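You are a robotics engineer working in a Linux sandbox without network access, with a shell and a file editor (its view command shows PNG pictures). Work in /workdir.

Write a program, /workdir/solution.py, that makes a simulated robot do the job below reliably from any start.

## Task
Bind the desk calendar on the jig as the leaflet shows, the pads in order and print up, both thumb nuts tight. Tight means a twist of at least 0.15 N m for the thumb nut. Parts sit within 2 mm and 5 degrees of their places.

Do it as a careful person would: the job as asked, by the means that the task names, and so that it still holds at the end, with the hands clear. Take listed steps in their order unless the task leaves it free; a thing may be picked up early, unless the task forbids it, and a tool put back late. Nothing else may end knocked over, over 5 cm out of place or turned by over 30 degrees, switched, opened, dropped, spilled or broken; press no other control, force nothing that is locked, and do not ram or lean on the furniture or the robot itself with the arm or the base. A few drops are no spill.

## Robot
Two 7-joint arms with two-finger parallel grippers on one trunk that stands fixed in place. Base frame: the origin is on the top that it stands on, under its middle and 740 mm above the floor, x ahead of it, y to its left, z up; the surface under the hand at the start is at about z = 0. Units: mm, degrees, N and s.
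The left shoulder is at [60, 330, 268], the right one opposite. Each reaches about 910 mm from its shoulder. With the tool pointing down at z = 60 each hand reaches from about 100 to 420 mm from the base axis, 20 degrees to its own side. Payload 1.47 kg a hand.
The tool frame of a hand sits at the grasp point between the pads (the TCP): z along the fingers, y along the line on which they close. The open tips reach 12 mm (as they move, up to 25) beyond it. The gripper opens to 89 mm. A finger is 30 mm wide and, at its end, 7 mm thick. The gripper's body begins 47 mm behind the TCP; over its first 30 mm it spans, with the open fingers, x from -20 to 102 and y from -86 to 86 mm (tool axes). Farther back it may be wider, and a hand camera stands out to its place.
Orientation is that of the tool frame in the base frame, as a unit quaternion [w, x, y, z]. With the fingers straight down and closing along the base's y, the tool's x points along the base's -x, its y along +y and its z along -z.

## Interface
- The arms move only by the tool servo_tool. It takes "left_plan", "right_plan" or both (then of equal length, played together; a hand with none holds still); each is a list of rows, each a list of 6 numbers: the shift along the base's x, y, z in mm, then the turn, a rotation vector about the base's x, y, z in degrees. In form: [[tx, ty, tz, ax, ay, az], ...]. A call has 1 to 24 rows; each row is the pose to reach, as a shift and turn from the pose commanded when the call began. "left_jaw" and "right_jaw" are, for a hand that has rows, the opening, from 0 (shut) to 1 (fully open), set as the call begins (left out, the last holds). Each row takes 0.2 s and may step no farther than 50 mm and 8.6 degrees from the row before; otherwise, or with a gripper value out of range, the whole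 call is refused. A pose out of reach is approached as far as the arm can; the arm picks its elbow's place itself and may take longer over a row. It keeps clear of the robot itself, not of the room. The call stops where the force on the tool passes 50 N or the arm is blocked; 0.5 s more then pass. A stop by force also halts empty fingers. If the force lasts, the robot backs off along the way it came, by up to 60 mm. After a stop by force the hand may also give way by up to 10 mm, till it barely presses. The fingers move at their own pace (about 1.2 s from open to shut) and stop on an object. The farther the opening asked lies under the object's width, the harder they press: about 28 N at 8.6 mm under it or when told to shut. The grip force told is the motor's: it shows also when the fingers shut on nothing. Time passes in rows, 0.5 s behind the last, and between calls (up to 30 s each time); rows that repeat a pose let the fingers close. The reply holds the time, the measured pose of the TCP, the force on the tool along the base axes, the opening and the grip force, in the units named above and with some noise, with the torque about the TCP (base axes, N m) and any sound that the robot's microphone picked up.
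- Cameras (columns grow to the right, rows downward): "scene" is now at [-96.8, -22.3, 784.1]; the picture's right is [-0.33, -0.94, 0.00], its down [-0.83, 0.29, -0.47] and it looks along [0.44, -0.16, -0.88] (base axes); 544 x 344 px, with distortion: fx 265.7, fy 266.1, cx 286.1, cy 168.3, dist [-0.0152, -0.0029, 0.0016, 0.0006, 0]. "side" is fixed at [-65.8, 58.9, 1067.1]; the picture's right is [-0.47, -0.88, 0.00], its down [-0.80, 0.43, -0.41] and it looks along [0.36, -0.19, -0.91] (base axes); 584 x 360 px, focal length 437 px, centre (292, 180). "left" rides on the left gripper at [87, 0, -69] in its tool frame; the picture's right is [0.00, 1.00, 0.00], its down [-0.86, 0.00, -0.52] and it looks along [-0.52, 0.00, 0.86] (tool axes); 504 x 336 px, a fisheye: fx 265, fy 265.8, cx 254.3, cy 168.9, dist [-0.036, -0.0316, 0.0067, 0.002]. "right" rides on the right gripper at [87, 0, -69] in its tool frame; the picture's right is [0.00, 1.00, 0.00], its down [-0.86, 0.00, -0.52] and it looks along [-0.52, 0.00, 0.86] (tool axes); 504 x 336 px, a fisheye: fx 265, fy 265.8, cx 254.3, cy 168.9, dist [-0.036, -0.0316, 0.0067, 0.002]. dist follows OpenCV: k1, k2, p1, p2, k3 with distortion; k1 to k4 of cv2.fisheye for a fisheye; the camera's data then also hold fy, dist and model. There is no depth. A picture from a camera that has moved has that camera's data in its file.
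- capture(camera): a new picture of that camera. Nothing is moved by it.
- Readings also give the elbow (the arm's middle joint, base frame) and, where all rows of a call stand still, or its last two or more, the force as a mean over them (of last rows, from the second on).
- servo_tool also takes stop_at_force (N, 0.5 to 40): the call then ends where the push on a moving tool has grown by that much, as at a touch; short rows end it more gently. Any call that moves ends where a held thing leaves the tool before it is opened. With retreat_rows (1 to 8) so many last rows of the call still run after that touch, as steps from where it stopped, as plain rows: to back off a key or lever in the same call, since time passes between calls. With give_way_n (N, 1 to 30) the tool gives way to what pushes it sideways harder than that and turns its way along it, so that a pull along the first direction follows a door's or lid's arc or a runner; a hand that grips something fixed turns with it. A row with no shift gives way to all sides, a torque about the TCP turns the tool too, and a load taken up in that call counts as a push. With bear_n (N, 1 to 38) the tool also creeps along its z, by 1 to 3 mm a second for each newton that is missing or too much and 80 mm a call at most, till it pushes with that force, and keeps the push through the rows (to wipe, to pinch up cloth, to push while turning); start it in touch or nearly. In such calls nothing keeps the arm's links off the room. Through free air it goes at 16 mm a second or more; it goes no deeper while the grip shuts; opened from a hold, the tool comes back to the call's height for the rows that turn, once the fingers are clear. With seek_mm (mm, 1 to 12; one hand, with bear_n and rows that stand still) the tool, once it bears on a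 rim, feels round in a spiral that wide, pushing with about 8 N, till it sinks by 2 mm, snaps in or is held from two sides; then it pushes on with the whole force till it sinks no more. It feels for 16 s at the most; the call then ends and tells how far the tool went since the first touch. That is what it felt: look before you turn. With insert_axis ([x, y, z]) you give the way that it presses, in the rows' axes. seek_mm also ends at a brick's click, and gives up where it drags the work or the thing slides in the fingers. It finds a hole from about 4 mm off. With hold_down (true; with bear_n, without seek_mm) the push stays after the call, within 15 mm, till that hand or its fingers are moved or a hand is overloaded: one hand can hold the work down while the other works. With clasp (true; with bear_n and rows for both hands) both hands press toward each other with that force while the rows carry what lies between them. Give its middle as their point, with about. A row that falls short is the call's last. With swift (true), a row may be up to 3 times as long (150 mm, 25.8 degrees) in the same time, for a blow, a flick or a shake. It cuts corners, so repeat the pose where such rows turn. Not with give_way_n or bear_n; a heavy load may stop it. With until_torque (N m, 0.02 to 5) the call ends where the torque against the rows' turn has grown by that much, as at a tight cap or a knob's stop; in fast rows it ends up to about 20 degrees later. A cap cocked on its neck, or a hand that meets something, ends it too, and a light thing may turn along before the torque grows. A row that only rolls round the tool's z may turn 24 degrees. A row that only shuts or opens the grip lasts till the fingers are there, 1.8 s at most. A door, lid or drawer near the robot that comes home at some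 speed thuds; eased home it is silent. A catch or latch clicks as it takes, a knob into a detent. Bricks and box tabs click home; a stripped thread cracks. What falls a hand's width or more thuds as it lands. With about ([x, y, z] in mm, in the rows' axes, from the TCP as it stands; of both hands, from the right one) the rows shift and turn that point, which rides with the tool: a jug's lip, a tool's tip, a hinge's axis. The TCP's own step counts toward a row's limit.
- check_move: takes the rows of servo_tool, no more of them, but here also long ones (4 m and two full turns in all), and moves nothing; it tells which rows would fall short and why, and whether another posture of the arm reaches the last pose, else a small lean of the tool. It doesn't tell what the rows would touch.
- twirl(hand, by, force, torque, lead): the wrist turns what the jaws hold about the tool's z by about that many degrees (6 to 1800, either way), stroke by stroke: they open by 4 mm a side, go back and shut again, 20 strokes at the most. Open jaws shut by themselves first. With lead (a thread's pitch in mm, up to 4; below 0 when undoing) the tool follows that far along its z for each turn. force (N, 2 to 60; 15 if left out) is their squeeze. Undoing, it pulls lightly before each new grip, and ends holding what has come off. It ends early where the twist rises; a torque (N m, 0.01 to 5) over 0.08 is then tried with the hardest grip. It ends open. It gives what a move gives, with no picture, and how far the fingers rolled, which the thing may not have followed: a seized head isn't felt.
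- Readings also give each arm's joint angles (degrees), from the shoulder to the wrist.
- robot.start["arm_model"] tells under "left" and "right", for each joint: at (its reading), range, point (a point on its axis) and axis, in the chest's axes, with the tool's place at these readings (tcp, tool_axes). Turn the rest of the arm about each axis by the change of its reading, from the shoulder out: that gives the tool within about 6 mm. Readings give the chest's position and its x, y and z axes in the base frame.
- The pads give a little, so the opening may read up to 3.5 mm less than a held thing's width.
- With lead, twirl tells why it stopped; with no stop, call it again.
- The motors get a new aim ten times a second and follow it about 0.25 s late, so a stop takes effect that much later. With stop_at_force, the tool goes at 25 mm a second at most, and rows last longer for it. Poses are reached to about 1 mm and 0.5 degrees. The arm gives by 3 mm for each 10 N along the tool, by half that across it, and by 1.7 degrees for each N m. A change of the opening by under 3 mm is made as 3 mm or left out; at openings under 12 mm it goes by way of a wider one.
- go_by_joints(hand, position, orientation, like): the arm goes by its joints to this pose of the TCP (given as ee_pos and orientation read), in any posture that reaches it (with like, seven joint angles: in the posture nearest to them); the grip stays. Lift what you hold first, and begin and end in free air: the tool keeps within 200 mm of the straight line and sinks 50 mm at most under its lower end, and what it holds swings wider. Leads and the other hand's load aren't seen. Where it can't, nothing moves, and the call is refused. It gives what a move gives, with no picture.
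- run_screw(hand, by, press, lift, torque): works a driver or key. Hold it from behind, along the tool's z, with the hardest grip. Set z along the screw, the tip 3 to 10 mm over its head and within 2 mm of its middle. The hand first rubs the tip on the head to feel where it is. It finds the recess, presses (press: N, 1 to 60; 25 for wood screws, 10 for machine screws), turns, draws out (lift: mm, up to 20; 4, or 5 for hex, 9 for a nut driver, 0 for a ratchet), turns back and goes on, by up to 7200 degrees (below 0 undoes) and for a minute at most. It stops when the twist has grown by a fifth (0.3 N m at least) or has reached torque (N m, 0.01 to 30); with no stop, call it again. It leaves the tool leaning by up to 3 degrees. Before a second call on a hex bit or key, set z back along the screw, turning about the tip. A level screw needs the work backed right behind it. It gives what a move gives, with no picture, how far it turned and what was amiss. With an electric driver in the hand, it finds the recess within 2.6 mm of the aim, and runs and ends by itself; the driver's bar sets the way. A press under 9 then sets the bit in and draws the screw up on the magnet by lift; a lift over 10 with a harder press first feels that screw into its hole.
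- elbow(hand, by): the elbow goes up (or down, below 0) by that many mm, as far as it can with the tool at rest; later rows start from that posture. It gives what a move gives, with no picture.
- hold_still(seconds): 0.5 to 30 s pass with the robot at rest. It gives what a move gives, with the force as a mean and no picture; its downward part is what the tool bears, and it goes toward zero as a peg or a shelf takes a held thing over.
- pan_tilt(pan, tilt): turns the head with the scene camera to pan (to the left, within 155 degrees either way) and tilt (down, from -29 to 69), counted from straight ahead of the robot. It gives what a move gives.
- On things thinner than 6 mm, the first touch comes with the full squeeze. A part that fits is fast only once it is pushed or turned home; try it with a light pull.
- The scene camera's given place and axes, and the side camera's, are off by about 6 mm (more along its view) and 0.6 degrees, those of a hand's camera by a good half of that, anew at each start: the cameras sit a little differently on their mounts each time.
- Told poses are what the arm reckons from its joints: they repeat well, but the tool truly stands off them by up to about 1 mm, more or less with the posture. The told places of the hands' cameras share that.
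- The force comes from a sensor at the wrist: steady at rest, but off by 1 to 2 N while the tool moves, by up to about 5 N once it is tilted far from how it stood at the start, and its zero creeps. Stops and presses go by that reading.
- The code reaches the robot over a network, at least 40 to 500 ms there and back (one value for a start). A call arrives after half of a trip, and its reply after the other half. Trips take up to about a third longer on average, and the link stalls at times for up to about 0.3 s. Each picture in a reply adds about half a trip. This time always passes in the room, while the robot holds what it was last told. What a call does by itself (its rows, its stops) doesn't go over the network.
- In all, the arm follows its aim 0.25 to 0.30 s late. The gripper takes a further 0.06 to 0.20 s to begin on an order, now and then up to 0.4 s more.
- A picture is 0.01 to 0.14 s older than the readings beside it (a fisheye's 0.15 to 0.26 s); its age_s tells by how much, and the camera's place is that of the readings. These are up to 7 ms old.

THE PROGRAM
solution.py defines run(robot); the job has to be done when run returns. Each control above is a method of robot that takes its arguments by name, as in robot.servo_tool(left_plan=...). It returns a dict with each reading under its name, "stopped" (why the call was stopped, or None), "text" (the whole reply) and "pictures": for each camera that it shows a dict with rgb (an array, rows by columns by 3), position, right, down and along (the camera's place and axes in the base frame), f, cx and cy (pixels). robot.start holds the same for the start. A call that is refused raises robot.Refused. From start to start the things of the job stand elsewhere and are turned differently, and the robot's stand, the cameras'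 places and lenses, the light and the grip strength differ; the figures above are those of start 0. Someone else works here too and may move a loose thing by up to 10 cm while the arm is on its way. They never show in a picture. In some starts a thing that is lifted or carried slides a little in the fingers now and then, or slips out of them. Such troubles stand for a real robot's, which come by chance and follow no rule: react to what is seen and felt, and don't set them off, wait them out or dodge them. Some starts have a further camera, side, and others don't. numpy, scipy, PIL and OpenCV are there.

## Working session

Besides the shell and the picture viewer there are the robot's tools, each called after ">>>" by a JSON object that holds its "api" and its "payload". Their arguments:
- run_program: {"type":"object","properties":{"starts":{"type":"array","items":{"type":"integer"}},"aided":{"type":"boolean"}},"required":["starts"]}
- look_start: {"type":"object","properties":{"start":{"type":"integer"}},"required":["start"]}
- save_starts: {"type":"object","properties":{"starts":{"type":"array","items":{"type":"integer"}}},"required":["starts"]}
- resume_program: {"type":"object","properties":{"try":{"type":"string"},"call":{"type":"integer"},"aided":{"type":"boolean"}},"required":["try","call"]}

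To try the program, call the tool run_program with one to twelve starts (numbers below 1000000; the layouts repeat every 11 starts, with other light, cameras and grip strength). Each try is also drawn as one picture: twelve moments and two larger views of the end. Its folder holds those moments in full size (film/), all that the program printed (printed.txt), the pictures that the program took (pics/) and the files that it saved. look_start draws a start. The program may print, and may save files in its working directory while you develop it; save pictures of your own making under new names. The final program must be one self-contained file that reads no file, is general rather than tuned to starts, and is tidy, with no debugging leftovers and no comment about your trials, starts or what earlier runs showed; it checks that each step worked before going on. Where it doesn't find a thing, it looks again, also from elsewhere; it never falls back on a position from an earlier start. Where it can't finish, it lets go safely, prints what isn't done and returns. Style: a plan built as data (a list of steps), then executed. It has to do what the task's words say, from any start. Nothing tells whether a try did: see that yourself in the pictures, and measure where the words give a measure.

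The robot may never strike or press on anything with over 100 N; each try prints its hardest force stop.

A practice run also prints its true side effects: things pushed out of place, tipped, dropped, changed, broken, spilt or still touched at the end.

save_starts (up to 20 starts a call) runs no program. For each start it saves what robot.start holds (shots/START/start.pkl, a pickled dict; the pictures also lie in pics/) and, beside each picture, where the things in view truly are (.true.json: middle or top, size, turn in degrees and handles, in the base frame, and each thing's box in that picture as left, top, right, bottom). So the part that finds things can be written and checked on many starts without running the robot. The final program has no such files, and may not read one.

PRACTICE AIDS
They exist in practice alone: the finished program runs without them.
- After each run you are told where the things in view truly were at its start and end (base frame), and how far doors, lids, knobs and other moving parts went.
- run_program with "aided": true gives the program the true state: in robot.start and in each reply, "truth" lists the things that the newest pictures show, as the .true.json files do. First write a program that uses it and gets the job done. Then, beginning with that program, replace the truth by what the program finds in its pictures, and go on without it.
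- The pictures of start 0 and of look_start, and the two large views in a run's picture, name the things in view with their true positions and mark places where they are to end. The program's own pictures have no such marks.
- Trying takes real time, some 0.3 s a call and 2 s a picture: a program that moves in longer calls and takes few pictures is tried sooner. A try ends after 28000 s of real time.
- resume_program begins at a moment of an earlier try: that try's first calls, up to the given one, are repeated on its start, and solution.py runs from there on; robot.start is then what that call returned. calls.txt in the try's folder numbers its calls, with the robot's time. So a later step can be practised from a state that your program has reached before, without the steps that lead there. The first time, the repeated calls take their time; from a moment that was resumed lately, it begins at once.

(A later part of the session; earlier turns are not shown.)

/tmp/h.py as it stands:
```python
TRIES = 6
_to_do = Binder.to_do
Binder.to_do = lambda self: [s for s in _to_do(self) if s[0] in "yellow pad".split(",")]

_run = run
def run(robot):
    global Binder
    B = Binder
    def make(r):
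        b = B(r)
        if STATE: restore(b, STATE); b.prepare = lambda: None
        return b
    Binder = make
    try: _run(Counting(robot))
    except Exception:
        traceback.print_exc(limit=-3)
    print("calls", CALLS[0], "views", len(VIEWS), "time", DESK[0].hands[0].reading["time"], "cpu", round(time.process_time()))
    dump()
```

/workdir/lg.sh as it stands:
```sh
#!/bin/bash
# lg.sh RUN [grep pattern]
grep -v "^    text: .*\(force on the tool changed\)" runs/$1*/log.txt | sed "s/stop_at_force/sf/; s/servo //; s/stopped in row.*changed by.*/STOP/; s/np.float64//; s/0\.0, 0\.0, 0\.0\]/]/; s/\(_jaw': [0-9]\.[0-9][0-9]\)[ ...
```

```bash
cd /workdir && ls && wc -l src/*.py solution.py && cat only.sh dev.sh build.sh stress.sh
```

```text
build.sh
camlib.py
core.py
dev.sh
dev_drop.py
dev_job.py
dev_nut.py
dev_nut2.py
dev_probe.py
dev_steps.py
dev_stress.py
dev_survey.py
dev_thread.py
dev_topple.py
devcommon.py
devlib.py
emu.py
exp.py
fitdev.py
g1.py
g2.py
g3.py
kin.py
lg.sh
montage.py
off.py
only.sh
out.sh
pics
runs
shots
solution.py
src
src_018
src_029
start0
stress.sh
sub.py
t1.py
t10.py
t11.py
t12.py
t13.py
t14.py
t15.py
t16.py
t17.py
t18.py
t19.py
t2.py
t20.py
t21.py
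t22.py
t23.py
t24.py
t25.py
t26.py
t27.py
t28.py
t29.py
t3.py
t30.py
t31.py
t32.py
t33.py
t34.py
t35.py
t36.py
t37.py
t38.py
t39.py
t39b.py
t4.py
t40.py
t41.py
t42.py
t43.py
t5.py
t6.py
t7.py
t8.py
t9.py
tile.py
vw.py
   161 src/1_base.py
   175 src/2_arm.py
   133 src/3_view.py
   484 src/4_find.py
   199 src/5_hand.py
   193 src/6_space.py
   223 src/7a_grips.py
   271 src/7b_look.py
   256 src/8_job.py
    14 src/9_run.py
  2213 solution.py
  4322 total
#!/bin/bash
# only.sh "names" RUN STATE [extra python]
cat > /tmp/h.py <<Q
TRIES = 6
_to_do = Binder.to_do
Binder.to_do = lambda self: [s for s in _to_do(self) if s[0] in "$1".split(",")]
$4
Q
cat dev_job.py >> /tmp/h.py; ./dev.sh /tmp/h.py $2 $3
#!/bin/bash
# dev.sh HOOK [RUN STATE]: builds solution.py with the hook, from a saved state if given
cd /workdir
cat devcommon.py > /tmp/hook.py
if [ -n "$2" ]; then python3 - "$2" "$3" >> /tmp/hook.py <<'P'
import pickle,sys,base64,glob
d=glob.glob('runs/'+sys.argv[1]+'*')[0]; label,S=pickle.load(open(d+'/states.pkl','rb'))[int(sys.argv[2])]
print('STATE = pickle.loads(base64.b64decode(%r))'%base64.b64encode(pickle.dumps(S))); print(d,label,'call',S['calls'],file=sys.stderr)
P
fi
cat $1 >> /tmp/hook.py; ./build.sh /tmp/hook.py
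#!/bin/bash
cd /workdir
cat src/[1-9]*.py > core.py
if [ "$1" = final ]; then cp core.py solution.py; else cat core.py ${1:-dev.py} > solution.py; fi
python3 -c "import ast;ast.parse(open('/workdir/solution.py').read())"
#!/bin/bash
# stress.sh 'SALT=..; CHANCE=..; BACK=..' [RUN STATE]
(echo "$1"; cat dev_stress.py dev_job.py) > /tmp/h.py; ./dev.sh /tmp/h.py $2 $3
```

>>> {"api": "resume_program", "payload": {"try": "032_start129", "call": 228, "aided": true}}

```text
start 129: the program ran to its end; ended at 543 s after 101 calls; force stops 0; side effects: none; picture: runs/034_start129/film.png
truly, at the start (base frame, mm): back board middle [315.0, -391.0, 19.0], turned -92.0 degrees; orange pad middle [334.0, 231.0, 20.0], turned -84.0 degrees; yellow pad middle [408.0, -394.0, 20.0], turned -92.0 degrees; pink pad middle [519.0, 252.0, 20.0], turned -84.0 degrees; blue pad middle [222.0, -388.0, 20.0], turned -92.0 degrees; green cover middle [427.0, 242.0, 19.0], turned -84.0 degrees; walnut header bar middle [493.0, -171.0, 5.0], turned -110.0 degrees; binding post middle [160.0, -8.0, 25.0], turned -121.0 degrees; binding post middle [476.0, 27.0, 25.0], turned 29.0 degrees; thumb nut middle [398.0, -236.0, 7.0], turned -135.0 degrees; thumb nut middle [248.0, -234.0, 7.0], turned -11.0 degrees; leaflet middle [644.0, -90.0, 133.0], turned -90.0 degrees; pad board middle [315.0, -391.0, 9.0], turned -92.0 degrees; pocket notebook middle [647.0, -580.0, 6.0], turned -86.0 degrees; pad board middle [427.0, 242.0, 9.0], turned -84.0 degrees
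truly, at the end (base frame, mm): back board middle [332.0, -175.0, 31.0], turned -90.0 degrees; orange pad middle [332.0, -174.0, 36.0], turned -90.0 degrees; yellow pad middle [332.0, -174.0, 42.0], turned -90.0 degrees; pink pad middle [519.0, 252.0, 20.0], turned -84.0 degrees; blue pad middle [222.0, -388.0, 20.0], turned -92.0 degrees; green cover middle [427.0, 242.0, 19.0], turned -84.0 degrees; walnut header bar middle [493.0, -171.0, 5.0], turned -110.0 degrees; binding post middle [350.0, -220.0, 51.0], turned -180.0 degrees; binding post middle [350.0, -130.0, 51.0], turned 0.0 degrees; thumb nut middle [399.0, -237.0, 7.0], turned -136.0 degrees; thumb nut middle [248.0, -234.0, 7.0], turned -11.0 degrees; pad board middle [427.0, 242.0, 9.0], turned -84.0 degrees; pad board middle [315.0, -391.0, 9.0], turned -92.0 degrees; twine ball middle [677.0, 390.0, 37.0], turned -86.0 degrees; pocket notebook middle [647.0, -580.0, 6.0], turned -86.0 degrees
The calendar is bound.
calls 329 views 14 time 542.8 cpu 21
```

```bash
cd /workdir && ./lg.sh 034_start129 "." 200 | head -60
```

```text
===== 0 ('advance', 'yellow pad', None) call 228 cpu 1 wall 748
229 382s go_by r   -> (336.3 -175.5 220.1 | -0.2 0.1 90.2) F [0.3, -0.2, -0.1] M [0.03, 0.04, -0.03] o 44.0 
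230 hold_still {'seconds': 0.5} view 0
231 386s r (7, [0.0, 0.0, 0.0, ]) {'right_jaw': 1.0} -> (336.2 -175.6 220.0 | -0.2 0.1 90.0) F [0.4, -0.1, -0.5] M [0.02, 0.05, -0.02] o 88.8 
232 capture {'camera': 'right'} view 0
233 390s go_by r   -> (336.9 -175.9 139.8 | 0.2 -0.2 -135.2) F [0.2, -0.2, -0.1] M [0.02, 0.04, -0.01] o 88.8 
234 hold_still {'seconds': 0.5} view 1
235 capture {'camera': 'right'} view 1
    fit in_seat yellow pad (331.4 -174.7 34.3 | -0.7 0.7 0.2) d [-0.75  0.66 -4.69 -0.68  0.7   0.09] shown 1.00 sup 0.99 open 0.75 miss 0.28
    fit in_seat yellow pad (332.5 -174.8 35.6 | -0.7 -2.2 0.5) d [ 0.42  0.56 -3.36 -0.7  -2.16  0.31] shown 1.00 sup 0.96 open 0.48 miss 0.32
    seen yellow pad (396.6 -220.7 13.1 | 9.7 -0.7 -180.0) grain 1.08 sup 0.98
    choose yellow pad (396.6 -220.7 13.1 | 9.7 -0.7 -180.0) None
    choose yellow pad (396.6 -220.7 13.1 | 9.7 -0.7 -180.0) ('right', (0.35), '(396.8 -283.8 46.0 | 0.0 20.3 -89.9)', [-19.0, -31.0, 25.0, 142.0, 14.0, 66.0, -12.0])
236 396s r (2, [0.0, 0.0, 10.0, ])  -> (336.3 -175.7 150.6 | 0.2 -0.1 -135.3) F [0.5, -0.2, -0.2] M [0.02, 0.08, -0.02] o 88.8 
237 399s go_by r   -> (397.2 -283.7 150.5 | 0.0 20.4 -89.8) F [1.1, 0.2, 0.2] M [-0.03, 0.16, 0.07] o 88.8 
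238 hold_still {'seconds': 0.5} view 2
239 capture {'camera': 'right'} view 2
    seen yellow pad (396.5 -220.5 12.1 | 9.5 0.3 -179.7) grain 0.88 sup 1.00
240 405s r (5, [-0.5, -0.1, -70.5, 0.1, -1.1, 0.2]) {'right_jaw': 0.79} -> (395.8 -284.0 79.4 | 1.1 20.2 -89.1) F [1.3, 0.1, 0.2] M [-0.01, 0.19, 0.08] o 70.8 
241 capture {'camera': 'right'} view 3
    seen yellow pad (396.6 -220.3 11.7 | 9.2 0.5 -179.7) grain 0.62 sup 0.98
242 408s r (3, [0.7, 0.2, -10.3, 0.6, -0.1, 0.0])  -> (397.4 -283.3 69.2 | 1.1 20.7 -89.2) F [1.0, 0.2, 0.2] M [-0.02, 0.13, 0.06] o 70.8 
243 410s r (2, [-0.9, -0.5, -0.1, 0.1, -0.1, 0.1])  -> (396.2 -284.0 69.1 | 1.4 21.3 -89.1) F [1.3, 0.4, 0.2] M [-0.04, 0.18, 0.09] o 70.8 
244 412s r (8, [0.3, 0.2, -25.0, -0.5, 0.1, 0.0]) {'sf': 6.0} -> (396.5 -283.9 44.3 | 1.3 20.7 -89.2) F [1.2, 0.3, 0.1] M [-0.03, 0.16, 0.07] o 70.8 
245 414s r (5, [0.0, 0.0, 0.0, ]) {'right_jaw': 0.52} -> (396.5 -283.9 44.4 | 1.3 20.7 -89.2) F [1.0, 0.2, 0.5] M [0.0, 0.15, 0.07] o 56.0 
246 416s r (6, [0.0, 0.0, 25.0, ])  -> (396.6 -284.0 69.6 | 1.4 20.6 -89.2) F [1.1, 0.3, -0.5] M [-0.06, 0.15, 0.07] o 56.0 
247 capture {'camera': 'right'} view 4
    fit inspect yellow pad (396.7 -220.3 36.5 | 9.3 -0.1 -180.0) d [-0.11  0.15 -0.26 -0.01  0.74 -0.31] shown 0.66 sup 0.99 open 1.00 miss 0.18
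248 418s r (6, [0.0, 0.0, 65.4, ])  -> (396.4 -284.4 134.3 | 1.4 20.6 -89.2) F [1.3, 0.2, -0.3] M [-0.05, 0.19, 0.08] o 56.0 
249 422s r (14, [-132.2, 245.4, -74.3, 9.1, 2.3, 30.2])  -> (263.5 -38.7 59.9 | 1.9 29.9 -58.5) F [0.7, 0.5, 0.0] M [-0.1, 0.06, 0.1] o 56.0 
250 423s r (3, [0.7, -0.3, -27.6, -0.1, 0.2, -0.2])  -> (265.1 -38.8 32.8 | 1.4 30.0 -59.1) F [0.6, 0.7, 0.0] M [-0.11, 0.05, 0.1] o 56.0 
251 425s r (14, [0.0, 0.0, -18.0, ]) {'sf': 3.0} -> (265.0 -39.0 26.9 | 1.4 29.9 -59.0) F [0.7, 0.1, 0.9] M [-0.17, 0.04, 0.12] o 56.0 STOP
252 427s r (5, [0.0, 0.0, 0.0, ]) {'right_jaw': 0.79} -> (265.0 -38.9 26.9 | 1.4 29.9 -59.0) F [0.6, 0.7, 0.2] M [-0.1, 0.04, 0.11] o 71.2 
253 429s r (7, [0.0, 0.0, 45.0, ])  -> (265.4 -39.1 72.1 | 1.4 29.9 -59.0) F [0.7, 0.7, 0.2] M [-0.09, 0.07, 0.11] o 71.2 
    choose yellow pad (230.0 20.0 0.0 | 0.0 0.0 -149.7) None
    choose yellow pad (230.0 20.0 0.0 | 0.0 0.0 -149.7) ('right', (1.19), '(254.5 -21.9 26.4 | -0.0 50.0 -59.7)', [-19.0, -31.0, 25.0, 142.0, 14.0, 66.0, -12.0])
254 432s r (5, [0.0, 0.0, 77.9, ])  -> (265.0 -39.7 149.8 | 1.5 29.9 -59.0) F [0.6, 0.6, 0.5] M [-0.09, 0.05, 0.1] o 71.2 
255 433s go_by r   -> (254.8 -21.6 150.3 | 0.2 49.8 -59.4) F [0.5, 1.5, 0.5] M [-0.17, -0.01, 0.21] o 71.2 
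256 hold_still {'seconds': 0.5} view 5
257 capture {'camera': 'right'} view 5
    seen yellow pad (231.3 19.8 -0.4 | 0.0 0.0 -149.9) grain 1.00 sup 1.00
258 437s r (6, [1.1, -0.5, -89.1, 0.1, 0.2, -0.3]) {'right_jaw': 0.79} -> (255.5 -22.4 61.1 | -0.2 49.8 -60.2) F [0.6, 1.7, 0.5] M [-0.19, 0.0, 0.23] o 71.2 
259 capture {'camera': 'right'} view 6
    seen yellow pad (231.3 19.5 -0.2 | 0.0 0.0 -149.9) grain 0.67 sup 1.00
260 439s r (2, [0.1, -0.1, -10.0, 0.2, 0.0, 0.1])  -> (255.6 -22.4 51.3 | -0.1 50.4 -60.1) F [0.7, 1.7, 0.5] M [-0.19, 0.01, 0.23] o 71.2 
261 441s r (8, [0.0, -0.1, -25.2, -0.4, -0.3, 0.1]) {'sf': 6.0} -> (256.2 -22.3 26.9 | 0.1 49.2 -60.2) F [0.4, 0.7, 4.5] M [-0.49, -0.2, 0.15] o 71.2 
262 443s r (6, [0.0, 0.0, 0.0, ]) {'right_jaw': 0.52} -> (256.2 -22.2 27.0 | 0.1 49.3 -59.6) F [-0.6, 2.6, 5.1] M [-0.62, -0.24, 0.17] o 56.0 
263 445s r (6, [0.0, 0.0, 25.0, ])  -> (256.1 -22.7 50.4 | -0.0 49.9 -59.7) F [0.5, 1.7, 0.1] M [-0.21, -0.01, 0.21] o 56.0 
264 capture {'camera': 'right'} view 7
    fit inspect yellow pad (230.8 20.0 23.8 | -0.6 0.1 -149.4) d [-0.22  0.74 -0.    0.04 -0.23  0.48] shown 0.91 sup 0.98 open 1.00 miss 0.22
265 448s r (2, [0.0, 0.0, 14.6, ])  -> (255.7 -22.3 66.0 | -0.0 49.9 -59.7) F [0.5, 1.6, 0.4] M [-0.22, -0.03, 0.19] o 56.0 
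266 454s r (23, [104.7, -59.4, 84.0, -54.4, 21.1, -111.8])  -> (360.6 -82.2 149.3 | 6.4 1.8 -177.0) F [0.4, 0.0, -0.5] M [0.01, 0.05, -0.02] o 56.0 
267 457s r (12, [6.6, 126.7, -84.3, -5.4, -48.1, -28.4])  -> (367.2 44.9 65.0 | 0.1 48.9 149.6) F [1.6, 1.5, -1.8] M [-0.24, 0.04, -0.29] o 56.0 
268 458s r (3, [-0.0, -0.4, -27.9, -0.1, -0.5, 0.3])  -> (367.3 44.0 37.1 | -0.5 49.5 149.7) F [1.3, 1.6, -1.8] M [-0.23, 0.02, -0.28] o 56.0 
269 459s r (4, [-7.5, 4.8, 29.3, 6.9, 12.3, -0.2])  -> (359.4 49.1 66.4 | -0.2 35.5 149.7) F [1.3, 0.7, -1.6] M [-0.14, 0.09, -0.17] o 56.0 
270 461s r (4, [-1.1, 0.5, 26.0, 7.0, 12.4, -0.1])  -> (358.7 49.7 92.5 | 0.3 21.3 150.0) F [0.8, 0.2, -1.0] M [-0.04, 0.09, -0.07] o 56.0 
271 462s r (3, [3.1, -2.1, 20.9, 7.2, 12.0, -0.1])  -> (361.7 47.2 113.0 | 0.4 7.2 149.6) F [0.5, -0.2, -0.5] M [0.02, 0.08, -0.02] o 56.0 
272 463s r (3, [7.5, -3.8, 15.3, 7.2, 11.8, 0.2])  -> (369.5 43.9 128.9 | 0.1 -6.5 150.2) F [0.2, 0.0, -0.3] M [0.0, 0.02, 0.0] o 56.0 
273 465s r (4, [9.4, -6.2, 7.3, 7.0, 12.3, -0.4])  -> (378.7 37.7 136.4 | 0.0 -20.9 149.7) F [0.0, 0.2, 0.0] M [-0.04, -0.03, 0.03] o 56.0 
274 466s r (3, [10.9, -6.1, 0.1, 6.7, 12.0, 0.2])  -> (389.9 31.4 136.6 | 0.4 -34.6 149.5) F [-0.6, 0.7, 0.1] M [-0.11, -0.14, 0.08] o 56.0 
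```

```bash
cd /workdir && cat src/1_base.py src/2_arm.py src/3_view.py
```

```text
"""Binds the desk calendar on the jig, as its leaflet shows.

Both hand cameras are calibrated on the jig, the desk is searched for the parts, and the
steps of PLAN are then carried out one by one. Units are mm, degrees, N and N m. A pose is a
4 x 4 matrix; a part's own frame lies in the middle of its underside.
"""
import copy
import itertools
import re
from dataclasses import dataclass

import cv2
import numpy as np
from scipy.optimize import least_squares
from scipy.spatial.transform import Rotation

# The leaflet's steps: the part, and for posts and nuts the pocket of the jig that it goes to.
PLAN = [
    ("binding post", 0),
    ("binding post", 1),
    ("back board", None),
    ("orange pad", None),
    ("yellow pad", None),
    ("pink pad", None),
    ("blue pad", None),
    ("green cover", None),
    ("header bar", None),
    ("thumb nut", 0),
    ("thumb nut", 1),
]


@dataclass(frozen=True)
class Sheet:
    """A flat part with two holes. Its y runs along it, its x toward the holes."""
    size: tuple
    hole_x: float


CARD, PAD = Sheet((56, 150, 3), 18), Sheet((56, 150, 6), 18)
SHEETS = {"back board": CARD, "orange pad": PAD, "yellow pad": PAD, "pink pad": PAD, "blue pad": PAD,
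          "green cover": CARD, "header bar": Sheet((18, 150, 9), 0)}
PRINTED = {"orange pad", "yellow pad", "pink pad", "blue pad", "green cover"}
# The brass parts, with the tilts at which each can rest on a level top.
BRASS = {"binding post": (0, 96), "thumb nut": (0, 90, 180)}
# For brass that rests at each tilt, the grips that let it be turned toward upright: how far along
# the part the fingertips lie, how high, and how the tool leans.
RIGHTING = {
    90: [(-15.5, 1.5, -10), (-16.5, 5.0, 0), (-15.0, 0.5, -20)],
    96: [(-21.5, -0.5, -25), (-21.5, -0.5, -20), (-21.0, -0.5, -30)],
    180: [(0.5, 0.0, -14), (0.5, 0.0, -20)],
}
# Colours as the logarithms of red over green, of blue over green and of green, less the wood's.
COLOURS = {
    "back board": (0.05, -0.03, -0.2),
    "orange pad": (0.17, -0.145, -0.15),
    "yellow pad": (-0.085, -0.2, 0.17),
    "pink pad": (0.02, 0.255, 0.05),
    "blue pad": (-0.37, 0.475, -0.1),
    "green cover": (-0.535, 0.01, -0.35),
    "header bar": (0.095, 0.035, -0.7),
    "jig": (-0.1, 0.15, 0.2),
    "leaflet": (-0.22, 0.25, 0.35),
}
HOLE_Y, HOLE_RADIUS = 45.0, 3.6
JIG_SIZE = (52.0, 170.0, 30.0)
POCKET_X, POCKET_SIDE, POCKET_DEPTH = 14.0, 15.0, 4.0
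POST_LENGTH, POST_RADIUS, POST_HEAD, POST_HEAD_HEIGHT = 50.0, 3.0, 14.0, 3.0
NUT_RADIUS, NUT_HEIGHT, COLLAR_RADIUS, COLLAR_HEIGHT = 11.4, 14.0, 7.0, 5.0
RAIL_HEIGHT, DESK_BEGINS = 17.0, 40.0
LEAFLET_WIDTH, LEAFLET_HEIGHT, LEAFLET_LEAN = 420.0, 306.0, 30.0
FULL_OPENING, FINGER_WIDTH = 89.0, 30.0
TCP_IN_CAMERA, CAMERA_IN_TOOL = (0.0, 38.2, 104.4), (87.0, 0.0, -69.0)
TIGHT, TIGHTENING_TORQUE, THREAD_PITCH = 0.15, 0.25, 1.0
TRAVEL_HEIGHT, DRAG = 150.0, 55.0
LEAST_EASE = 0.1
SQUARE, MOST_LEAN, OVERTURN = 5.0, 62.0, 112.0
TRIES = 10
POCKET_YS = (HOLE_Y, -HOLE_Y)
POST_TOP = JIG_SIZE[2] - POCKET_DEPTH + POST_LENGTH
EDGE = 0.05
WOOD = (0.25, -0.29)
COLOUR_SPREAD = (0.09, 0.11, 0.5)
SHADE_TINT = (0.115, -0.115, 0.0)


class Trouble(Exception):
    """Something that was tried did not work; it may be tried again."""


class Refusal(Trouble):
    """The robot would not carry out a call."""


# ---------------------------------------------------------------- poses

def shift(x=0.0, y=0.0, z=0.0):
    pose = np.eye(4)
    pose[:3, 3] = x, y, z
    return pose


def turn(x=0.0, y=0.0, z=0.0):
    """The turn by a rotation vector."""
    pose = np.eye(4)
    pose[:3, :3] = cv2.Rodrigues(np.radians([x, y, z], dtype=float))[0]
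    return pose


def level(x, y, z, yaw=0.0):
    return shift(x, y, z) @ turn(z=yaw)


def at_height(pose, z):
    return shift(z=z - pose[2, 3]) @ pose


def inverse(pose):
    return np.linalg.inv(pose)


def carry(pose, points):
    return np.asarray(points, float) @ pose[:3, :3].T + pose[:3, 3]


def difference(start, goal):
    """The shift and the rotation vector, along the base axes, that lead from start to goal."""
    rotation = Rotation.from_matrix(goal[:3, :3] @ start[:3, :3].T)
    return np.r_[goal[:3, 3] - start[:3, 3], rotation.as_rotvec(degrees=True)]


def nudged(pose, step):
    """The pose after a step as difference gives it."""
    moved = turn(*step[3:]) @ pose
    moved[:3, 3] = pose[:3, 3] + step[:3]
    return moved


def yaw_of(pose):
    return np.degrees(np.arctan2(-pose[0, 1], pose[1, 1]))


def tilt_of(pose):
    return np.degrees(np.arccos(np.clip(pose[2, 2], -1, 1)))


def wrapped(angle, period=360.0):
    return (angle + period / 2) % period - period / 2


def apart(a, b):
    """How far apart two poses are, seen from above."""
    return float(np.hypot(*(a[:2, 3] - b[:2, 3])))


def unit(vectors):
    return vectors / (np.linalg.norm(vectors, axis=-1, keepdims=True) + 1e-9)


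DOWN = turn(y=180)


# ---------------------------------------------------------------- the robot's shape

# Balls round the upright arm: link, then forward, outward and up from the shoulder, and radius.
ARM_BALLS = np.array([
    (0, 0, 0, -250, 60), (0, 0, 0, -195, 50), (0, 0, 0, -140, 50),
    (1, 0, 0, -70, 50), (1, 0, -10, 0, 52),
    (2, 0, -72, 0, 50), (2, 0, -62, 60, 46), (2, 0, -35, 120, 46), (2, 0, 0, 175, 48),
    (3, 0, 0, 235, 48), (3, 45, 0, 290, 50), (3, 52, 45, 293, 48),
    (4, 52, 78, 293, 46), (4, 15, 90, 330, 32), (4, -25, 76, 368, 46), (4, -25, 38, 368, 46),
    (4, -25, 0, 368, 48), (4, -25, 0, 420, 46), (4, -25, 0, 470, 46),
    (5, -25, 8, 505, 42), (5, -25, 52, 545, 30), (5, -25, 76, 590, 26), (5, -25, 58, 635, 44),
    (6, -25, 0, 635, 46), (6, -101, 0, 600, 43), (6, -101, 0, 645, 43), (6, -101, 0, 700, 43),
], float)
# Balls round the gripper's body and its camera, in the tool frame.
PALM_BALLS = np.array([
    (0, 0, -140, 40), (0, 18, -110, 36), (0, -18, -110, 36), (0, 0, -67, 20), (0, 25, -67, 20),
    (0, -25, -67, 20), (-34, 0, -98, 26), (85, 0, -68, 24), (66, 0, -100, 16), (48, 0, -125, 16),
], float)
# Balls round one finger: across it, outward from its pad, back from its tip, and radius.
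FINGER_BALLS = np.array(
    [(x, r, back, r) for x in (-12, -4, 4, 12) for back, r in ((3, 3.5), (10, 4), (18, 4.5), (26, 5))]
    + [(x, out, back, r) for x in (-8, 8) for out, back, r in ((9, 36, 9), (13, 47, 11), (28, 61, 14))],
    float)
# Balls round the mast between the arms, and round the neck and the head that it bears.
MAST_BALLS = np.array([(30, 0, 10, 42)] + [(0, 0, z, 42) for z in range(0, 330, 40)], float)
HEAD_BALLS = np.array([(-60, 0, z, 60) for z in range(360, 900, 70)], float)


def tip_depth(opening):
    """How far the fingertips reach beyond the TCP; they close along an arc."""
    return float(np.sqrt(55.5 ** 2 - ((opening - 17) / 2) ** 2) - 30.4)


def gripper_balls(opening):
    x, out, back, radius = FINGER_BALLS.T
    fingers = [np.c_[x, side * (opening / 2 + out), tip_depth(opening) - back, radius] for side in (1, -1)]
    return np.vstack([PALM_BALLS] + fingers)


class Arm:
    """One arm's kinematics, from the model that the robot tells."""

    def __init__(self, side, start):
        model = start["arm_model"][side]
        self.outward = 1.0 if side == "left" else -1.0
        self.limits = np.array(model["range"], float)
        self.points = np.array(model["point"], float) + start["chest position"]
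        self.axes = unit(np.array(model["axis"], float))
        self.tool = shift(*np.add(model["tcp"], start["chest position"]))
        self.tool[:3, :3] = Rotation.from_matrix(np.array(model["tool_axes"]).T).as_matrix()
        upright = self.links(-np.array(model["at"], float))[0]
        self.points, self.axes = self.joint_lines(upright)
        self.tool = upright[7] @ self.tool
        self.shoulder = self.points[0]

    def links(self, postures):
        """For each posture, how the base and the seven links have moved from upright."""
        angles = np.radians(np.atleast_2d(postures))[:, :, None, None]
        cross = np.cross(np.eye(3), self.axes[:, None])
        joints = np.tile(np.eye(4), (len(angles), 7, 1, 1))
        joints[..., :3, :3] += np.sin(angles) * cross + (1 - np.cos(angles)) * (cross @ cross)
        joints[..., :3, 3] = self.points - np.einsum("njab,jb->nja", joints[..., :3, :3], self.points)
        links = np.tile(np.eye(4), (len(angles), 8, 1, 1))
        for j in range(7):
            links[:, j + 1] = links[:, j] @ joints[:, j]
        return links

    def joint_lines(self, links):
        rotations = links[:7, :3, :3]
        points = np.einsum("jab,jb->ja", rotations, self.points) + links[:7, :3, 3]
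        return points, np.einsum("jab,jb->ja", rotations, self.axes)

    def tool_at(self, posture):
        return self.links(posture)[0, 7] @ self.tool

    def solve(self, goal, swivel=0.0):
        """The elbow-up posture that reaches goal with the third joint at swivel, or None."""
        reach = goal[:3, 3] - self.shoulder
        bearing = -self.outward * np.degrees(np.arctan2(reach[1], reach[0]))
        bend = np.interp(np.hypot(*reach[:2]), (200, 450, 650, 750), (175, 130, 75, 45))
        lean = 0.6 * (145 - bend)
        posture = np.array([bearing - swivel, lean * np.cos(np.radians(swivel)), swivel, bend, 0,
                            180 - lean - bend, 0])
        seen = self.tool_at(posture)
        roll = np.degrees(np.arctan2(goal[:3, 0] @ seen[:3, 1], goal[:3, 0] @ seen[:3, 0]))
        posture[6] = -self.outward * roll
        posture = self.follow(posture, goal, (0, 1, 3, 4, 5, 6))
        if posture is not None:
            posture[6] = wrapped(posture[6])
        return posture

    def follow(self, posture, goal, joints=range(7)):
        """Where the least motion of these joints takes the arm to reach goal, or None."""
        posture, joints = np.array(posture, float), list(joints)
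        for _ in range(30):
            links = self.links(posture)[0]
            tool = links[7] @ self.tool
            error = difference(tool, goal)
            if np.abs(error).max() < 0.02:
                return posture
            points, axes = self.joint_lines(links)
            jacobian = np.c_[np.cross(axes, tool[:3, 3] - points) / 300, axes].T[:, joints]
            error[:3] = np.degrees(error[:3] / 300)
            step = jacobian.T @ np.linalg.solve(jacobian @ jacobian.T + 1e-4 * np.eye(6), error)
            posture[joints] += step * min(1.0, 20 / np.abs(step).max())
        return None

    def through(self, posture, poses):
        """The postures that rows through these poses lead to, or None if one is out of reach."""
        postures = []
        for pose in poses:
            posture = self.follow(posture, pose)
            if posture is None:
                return None
            postures.append(posture)
        return postures

    def comfort(self, posture):
        """Degrees left to the nearest joint limit, to a straight elbow or to a straight wrist."""
        room = np.minimum(posture - self.limits[:, 0], self.limits[:, 1] - posture)
        room[3] = min(3 * room[3], posture[3] - 35)
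        room[5] = min(room[5], posture[5] - 5)
        room[6] -= 8
        return float(room.min())

    def balls(self, postures, opening, load=None):
        """Centres (posture, ball, xyz) and radii: the arm's, then the gripper's, then its load's."""
        links = self.links(postures)
        own = links[:, ARM_BALLS[:, 0].astype(int)]
        upright = self.shoulder + ARM_BALLS[:, 1:4] * (1, self.outward, 1)
        arm = np.einsum("nkab,kb->nka", own[..., :3, :3], upright) + own[..., :3, 3]
        rest = gripper_balls(opening) if load is None else np.vstack([gripper_balls(opening), load])
        tools = links[:, 7] @ self.tool
        hand = np.einsum("nab,kb->nka", tools[:, :3, :3], rest[:, :3]) + tools[:, None, :3, 3]
        return np.concatenate([arm, hand], axis=1), np.r_[ARM_BALLS[:, 4], rest[:, 3]]


def box(pose, x, y, z):
    """A box that spans these ranges in the frame of pose."""
    spans = np.array([x, y, z], float)
    return inverse(pose @ shift(*spans.mean(axis=1))), (spans[:, 1] - spans[:, 0]) / 2


def top_of(thing):
    into, half = thing
    return inverse(into)[2, 3] + np.abs(into[:3, 2]) @ half


def gap_to_boxes(centres, radii, boxes):
    into, half = (np.array(column)[:, None] for column in zip(*boxes))
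    outside = np.abs(centres @ into[..., :3, :3].swapaxes(-1, -2) + into[..., None, :3, 3]) - half[:, None]
    distance = np.linalg.norm(np.maximum(outside, 0), axis=-1) + np.minimum(outside.max(axis=-1), 0)
    return (distance - radii).min()


def gap_between(centres, radii, other_centres, other_radii):
    distance = np.linalg.norm(centres[..., :, None, :] - other_centres[..., None, :, :], axis=-1)
    return (distance - radii[:, None] - other_radii).min()


def room_boxes(jig):
    """The walls and the shelves round the desk that the jig is bolted to."""
    wide, high = (-2000, 2000), (-100, 2000)
    return [
        box(jig, wide, (645, 900), high),
        box(jig, wide, (-800, -505), high),
        box(jig, (405, 700), wide, high),
        box(jig, (235, 700), wide, (530, 2000)),
        box(jig @ shift(235, 0, 530) @ turn(y=35), (0, 400), wide, (0, 100)),
    ]


def leaflet_box(leaflet):
    return box(leaflet @ turn(y=LEAFLET_LEAN), (0, 130), (-LEAFLET_WIDTH / 2, LEAFLET_WIDTH / 2), (0, LEAFLET_HEIGHT))


# ---------------------------------------------------------------- pictures

class View:
    """One picture with its camera. mount corrects the camera's told place, in its own axes."""

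    def __init__(self, picture, robot_balls, leaflet=None, mount=(0.0,) * 6):
        axes = np.array([picture["right"], picture["down"], picture["along"]]).T
        self.told = shift(*picture["position"])
        self.told[:3, :3] = Rotation.from_matrix(axes).as_matrix()
        self.camera = self.told @ small_motion(mount)
        self.focal = np.array([picture["f"], picture.get("fy", picture["f"])])
        self.centre = np.array([picture["cx"], picture["cy"]])
        self.fisheye = picture.get("model") == "fisheye"
        self.lens = np.array(picture.get("dist", np.zeros(5)), float)
        self.screens = []   # boxes that hide what is behind them
        height, width = picture["rgb"].shape[:2]
        pixels = np.stack(np.meshgrid(np.arange(1.5, width, 4), np.arange(1.5, height, 4)), axis=-1)
        rays = self.rays(pixels)
        free = self.free_of(rays, *robot_balls)
        if leaflet is not None:
            free &= self.beside(rays, leaflet)
        if self.fisheye:
            free &= np.linalg.norm(pixels - self.centre, axis=-1) < 0.98 * self.focal[0]
        self.free = cv2.resize(np.float32(free), (width, height), interpolation=cv2.INTER_NEAREST)
        tone = np.log(np.float32(picture["rgb"]) + 6)
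        colour = np.dstack([tone[..., 0] - tone[..., 1], tone[..., 2] - tone[..., 1], tone[..., 1]])
        coarse = cv2.resize(colour, free.shape[::-1], interpolation=cv2.INTER_AREA)
        self.colour = colour - np.float32(wood_among(coarse[free & (rays[..., 2] < -0.5)]))
        self.balanced = np.exp(self.colour[..., 2:] + np.insert(self.colour[..., :2], 1, 0, axis=-1))
        self.brass = self.balanced @ np.float32([0.5, 0.5, -1])

    def free_of(self, rays, centres, radii):
        """Which rays pass all these balls."""
        offsets = centres - self.camera[:3, 3]
        distances = np.linalg.norm(offsets, axis=1)
        ahead = distances > radii + 10
        grazing = np.sqrt(1 - (radii[ahead] / distances[ahead]) ** 2)
        hit = (rays @ unit(offsets[ahead]).T > grazing).any(axis=-1)
        return cv2.dilate(np.uint8(hit), np.ones((3, 3))) == 0

    def beside(self, rays, leaflet):
        """Which rays miss the leaflet, whose drawings look like the parts."""
        into = inverse(leaflet @ turn(y=LEAFLET_LEAN))
        eye, rays = carry(into, self.camera[:3, 3]), rays @ into[:3, :3].T
        depth = -eye[0] / np.where(rays[..., 0] == 0, 1e-9, rays[..., 0])
        across, up = eye[1] + depth * rays[..., 1], eye[2] + depth * rays[..., 2]
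        return (depth < 0) | (np.abs(across) > LEAFLET_WIDTH / 2) | (up < 10) | (up > LEAFLET_HEIGHT)

    def project(self, points, camera=None):
        seen = carry(inverse(self.camera if camera is None else camera), points)
        x, y, z = seen[..., 0], seen[..., 1], seen[..., 2]
        if self.fisheye:
            radius = np.hypot(x, y) + 1e-9
            angle = np.minimum(np.arctan2(radius, z), 1.3)
            scale = angle * np.polyval([*self.lens[::-1], 1], angle ** 2) / radius
            x, y = x * scale, y * scale
        else:
            k1, k2, p1, p2, k3 = self.lens
            x, y = x / np.maximum(z, 1), y / np.maximum(z, 1)
            r2 = np.minimum(x * x + y * y, 4)
            scale = np.polyval([k3, k2, k1, 1], r2)
            x, y = (x * scale + 2 * p1 * x * y + p2 * (r2 + 2 * x * x),
                    y * scale + 2 * p2 * x * y + p1 * (r2 + 2 * y * y))
        return np.stack([x, y], axis=-1) * self.focal + self.centre

    def rays(self, pixels):
        plain = ((np.asarray(pixels, float) - self.centre) / self.focal).reshape(-1, 1, 2)
        undistort = cv2.fisheye.undistortPoints if self.fisheye else cv2.undistortPoints
        straight = undistort(plain, np.eye(3), self.lens).reshape(np.shape(pixels))
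        return unit(np.insert(straight, 2, 1.0, axis=-1)) @ self.camera[:3, :3].T

    def on_level(self, pixels, z):
        """The points at height z that these pixels show."""
        rays, eye = self.rays(pixels), self.camera[:3, 3]
        return eye + rays * (z - eye[2]) / np.minimum(rays[..., 2:], -0.02)

    def grain(self, point):
        """How many mm a pixel spans at this point."""
        return np.linalg.norm(point - self.camera[:3, 3]) / self.focal[0]

    def shows(self, points):
        """Which of these points lie in the picture, with neither the robot nor a screen before them."""
        shown = sample(self.free, self.project(points)) > 0.5
        for into, half in self.screens:
            eye = carry(into, self.camera[:3, 3])
            faces = (np.outer((-1, 1), half + (2, 2, -1))[:, None] - eye) / (carry(into, points) - eye + 1e-9)
            shown &= faces.min(axis=0).max(axis=1) > np.minimum(faces.max(axis=0).min(axis=1), 1)
        return shown

    def has_room_at(self, point):
        """Whether this point lies above the desk and within no screen."""
        return point[2] > 0 and all(np.any(np.abs(carry(into, point)) > half) for into, half in self.screens)

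    def floors_at(self, point, margin):
        """The heights of the screens' tops that come within margin of this point, seen from above."""
        return {round(top_of((into, half))) for into, half in self.screens
                if into[2, 2] > 0.999 and np.all(np.abs(carry(into, point)[:2]) < half[:2] + margin)}

    def likeness(self, name):
        """For each pixel, from 0 to 1, how much it has this thing's colour. Walnut has the desk's
        hue, but in any shade it is darker and bluer."""
        offset = colour_offset(self.colour, name)
        if name == "header bar":
            return np.exp(-0.1 * offset[..., 0] ** 4) * np.clip(self.colour @ np.float32([0, 1.6, -0.8]), 0, 1)
        return np.exp(-0.5 * (offset ** 2).sum(axis=-1))


def colour_offset(colours, name):
    """How far these colours lie from the thing's, in spreads. In the shade all things look warmer."""
    offset = colours - np.float32(COLOURS[name])
    return (offset + offset[..., 2:] * np.float32(SHADE_TINT)) / np.float32(COLOUR_SPREAD)


def small_motion(step):
    return shift(*step[:3]) @ turn(*step[3:])


def sample(image, pixels, order=cv2.INTER_LINEAR):
    """The image's values at these pixels; zero outside it."""
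    places = np.float32(pixels).reshape(len(pixels), -1, 2)
    return cv2.remap(image, places, None, order).reshape(pixels.shape[:-1] + image.shape[2:])


def wood_among(colours):
    """The colour of the desk's wood: the commonest one near that of wood in white light."""
    wood = np.array([*WOOD, 5.0])
    for width in (0.16, 0.1, 0.07, 0.05):
        near = colours[np.linalg.norm(colours[:, :2] - wood[:2], axis=1) < width]
        if len(near) > 50:
            wood = np.median(near, axis=0)
    return wood
```

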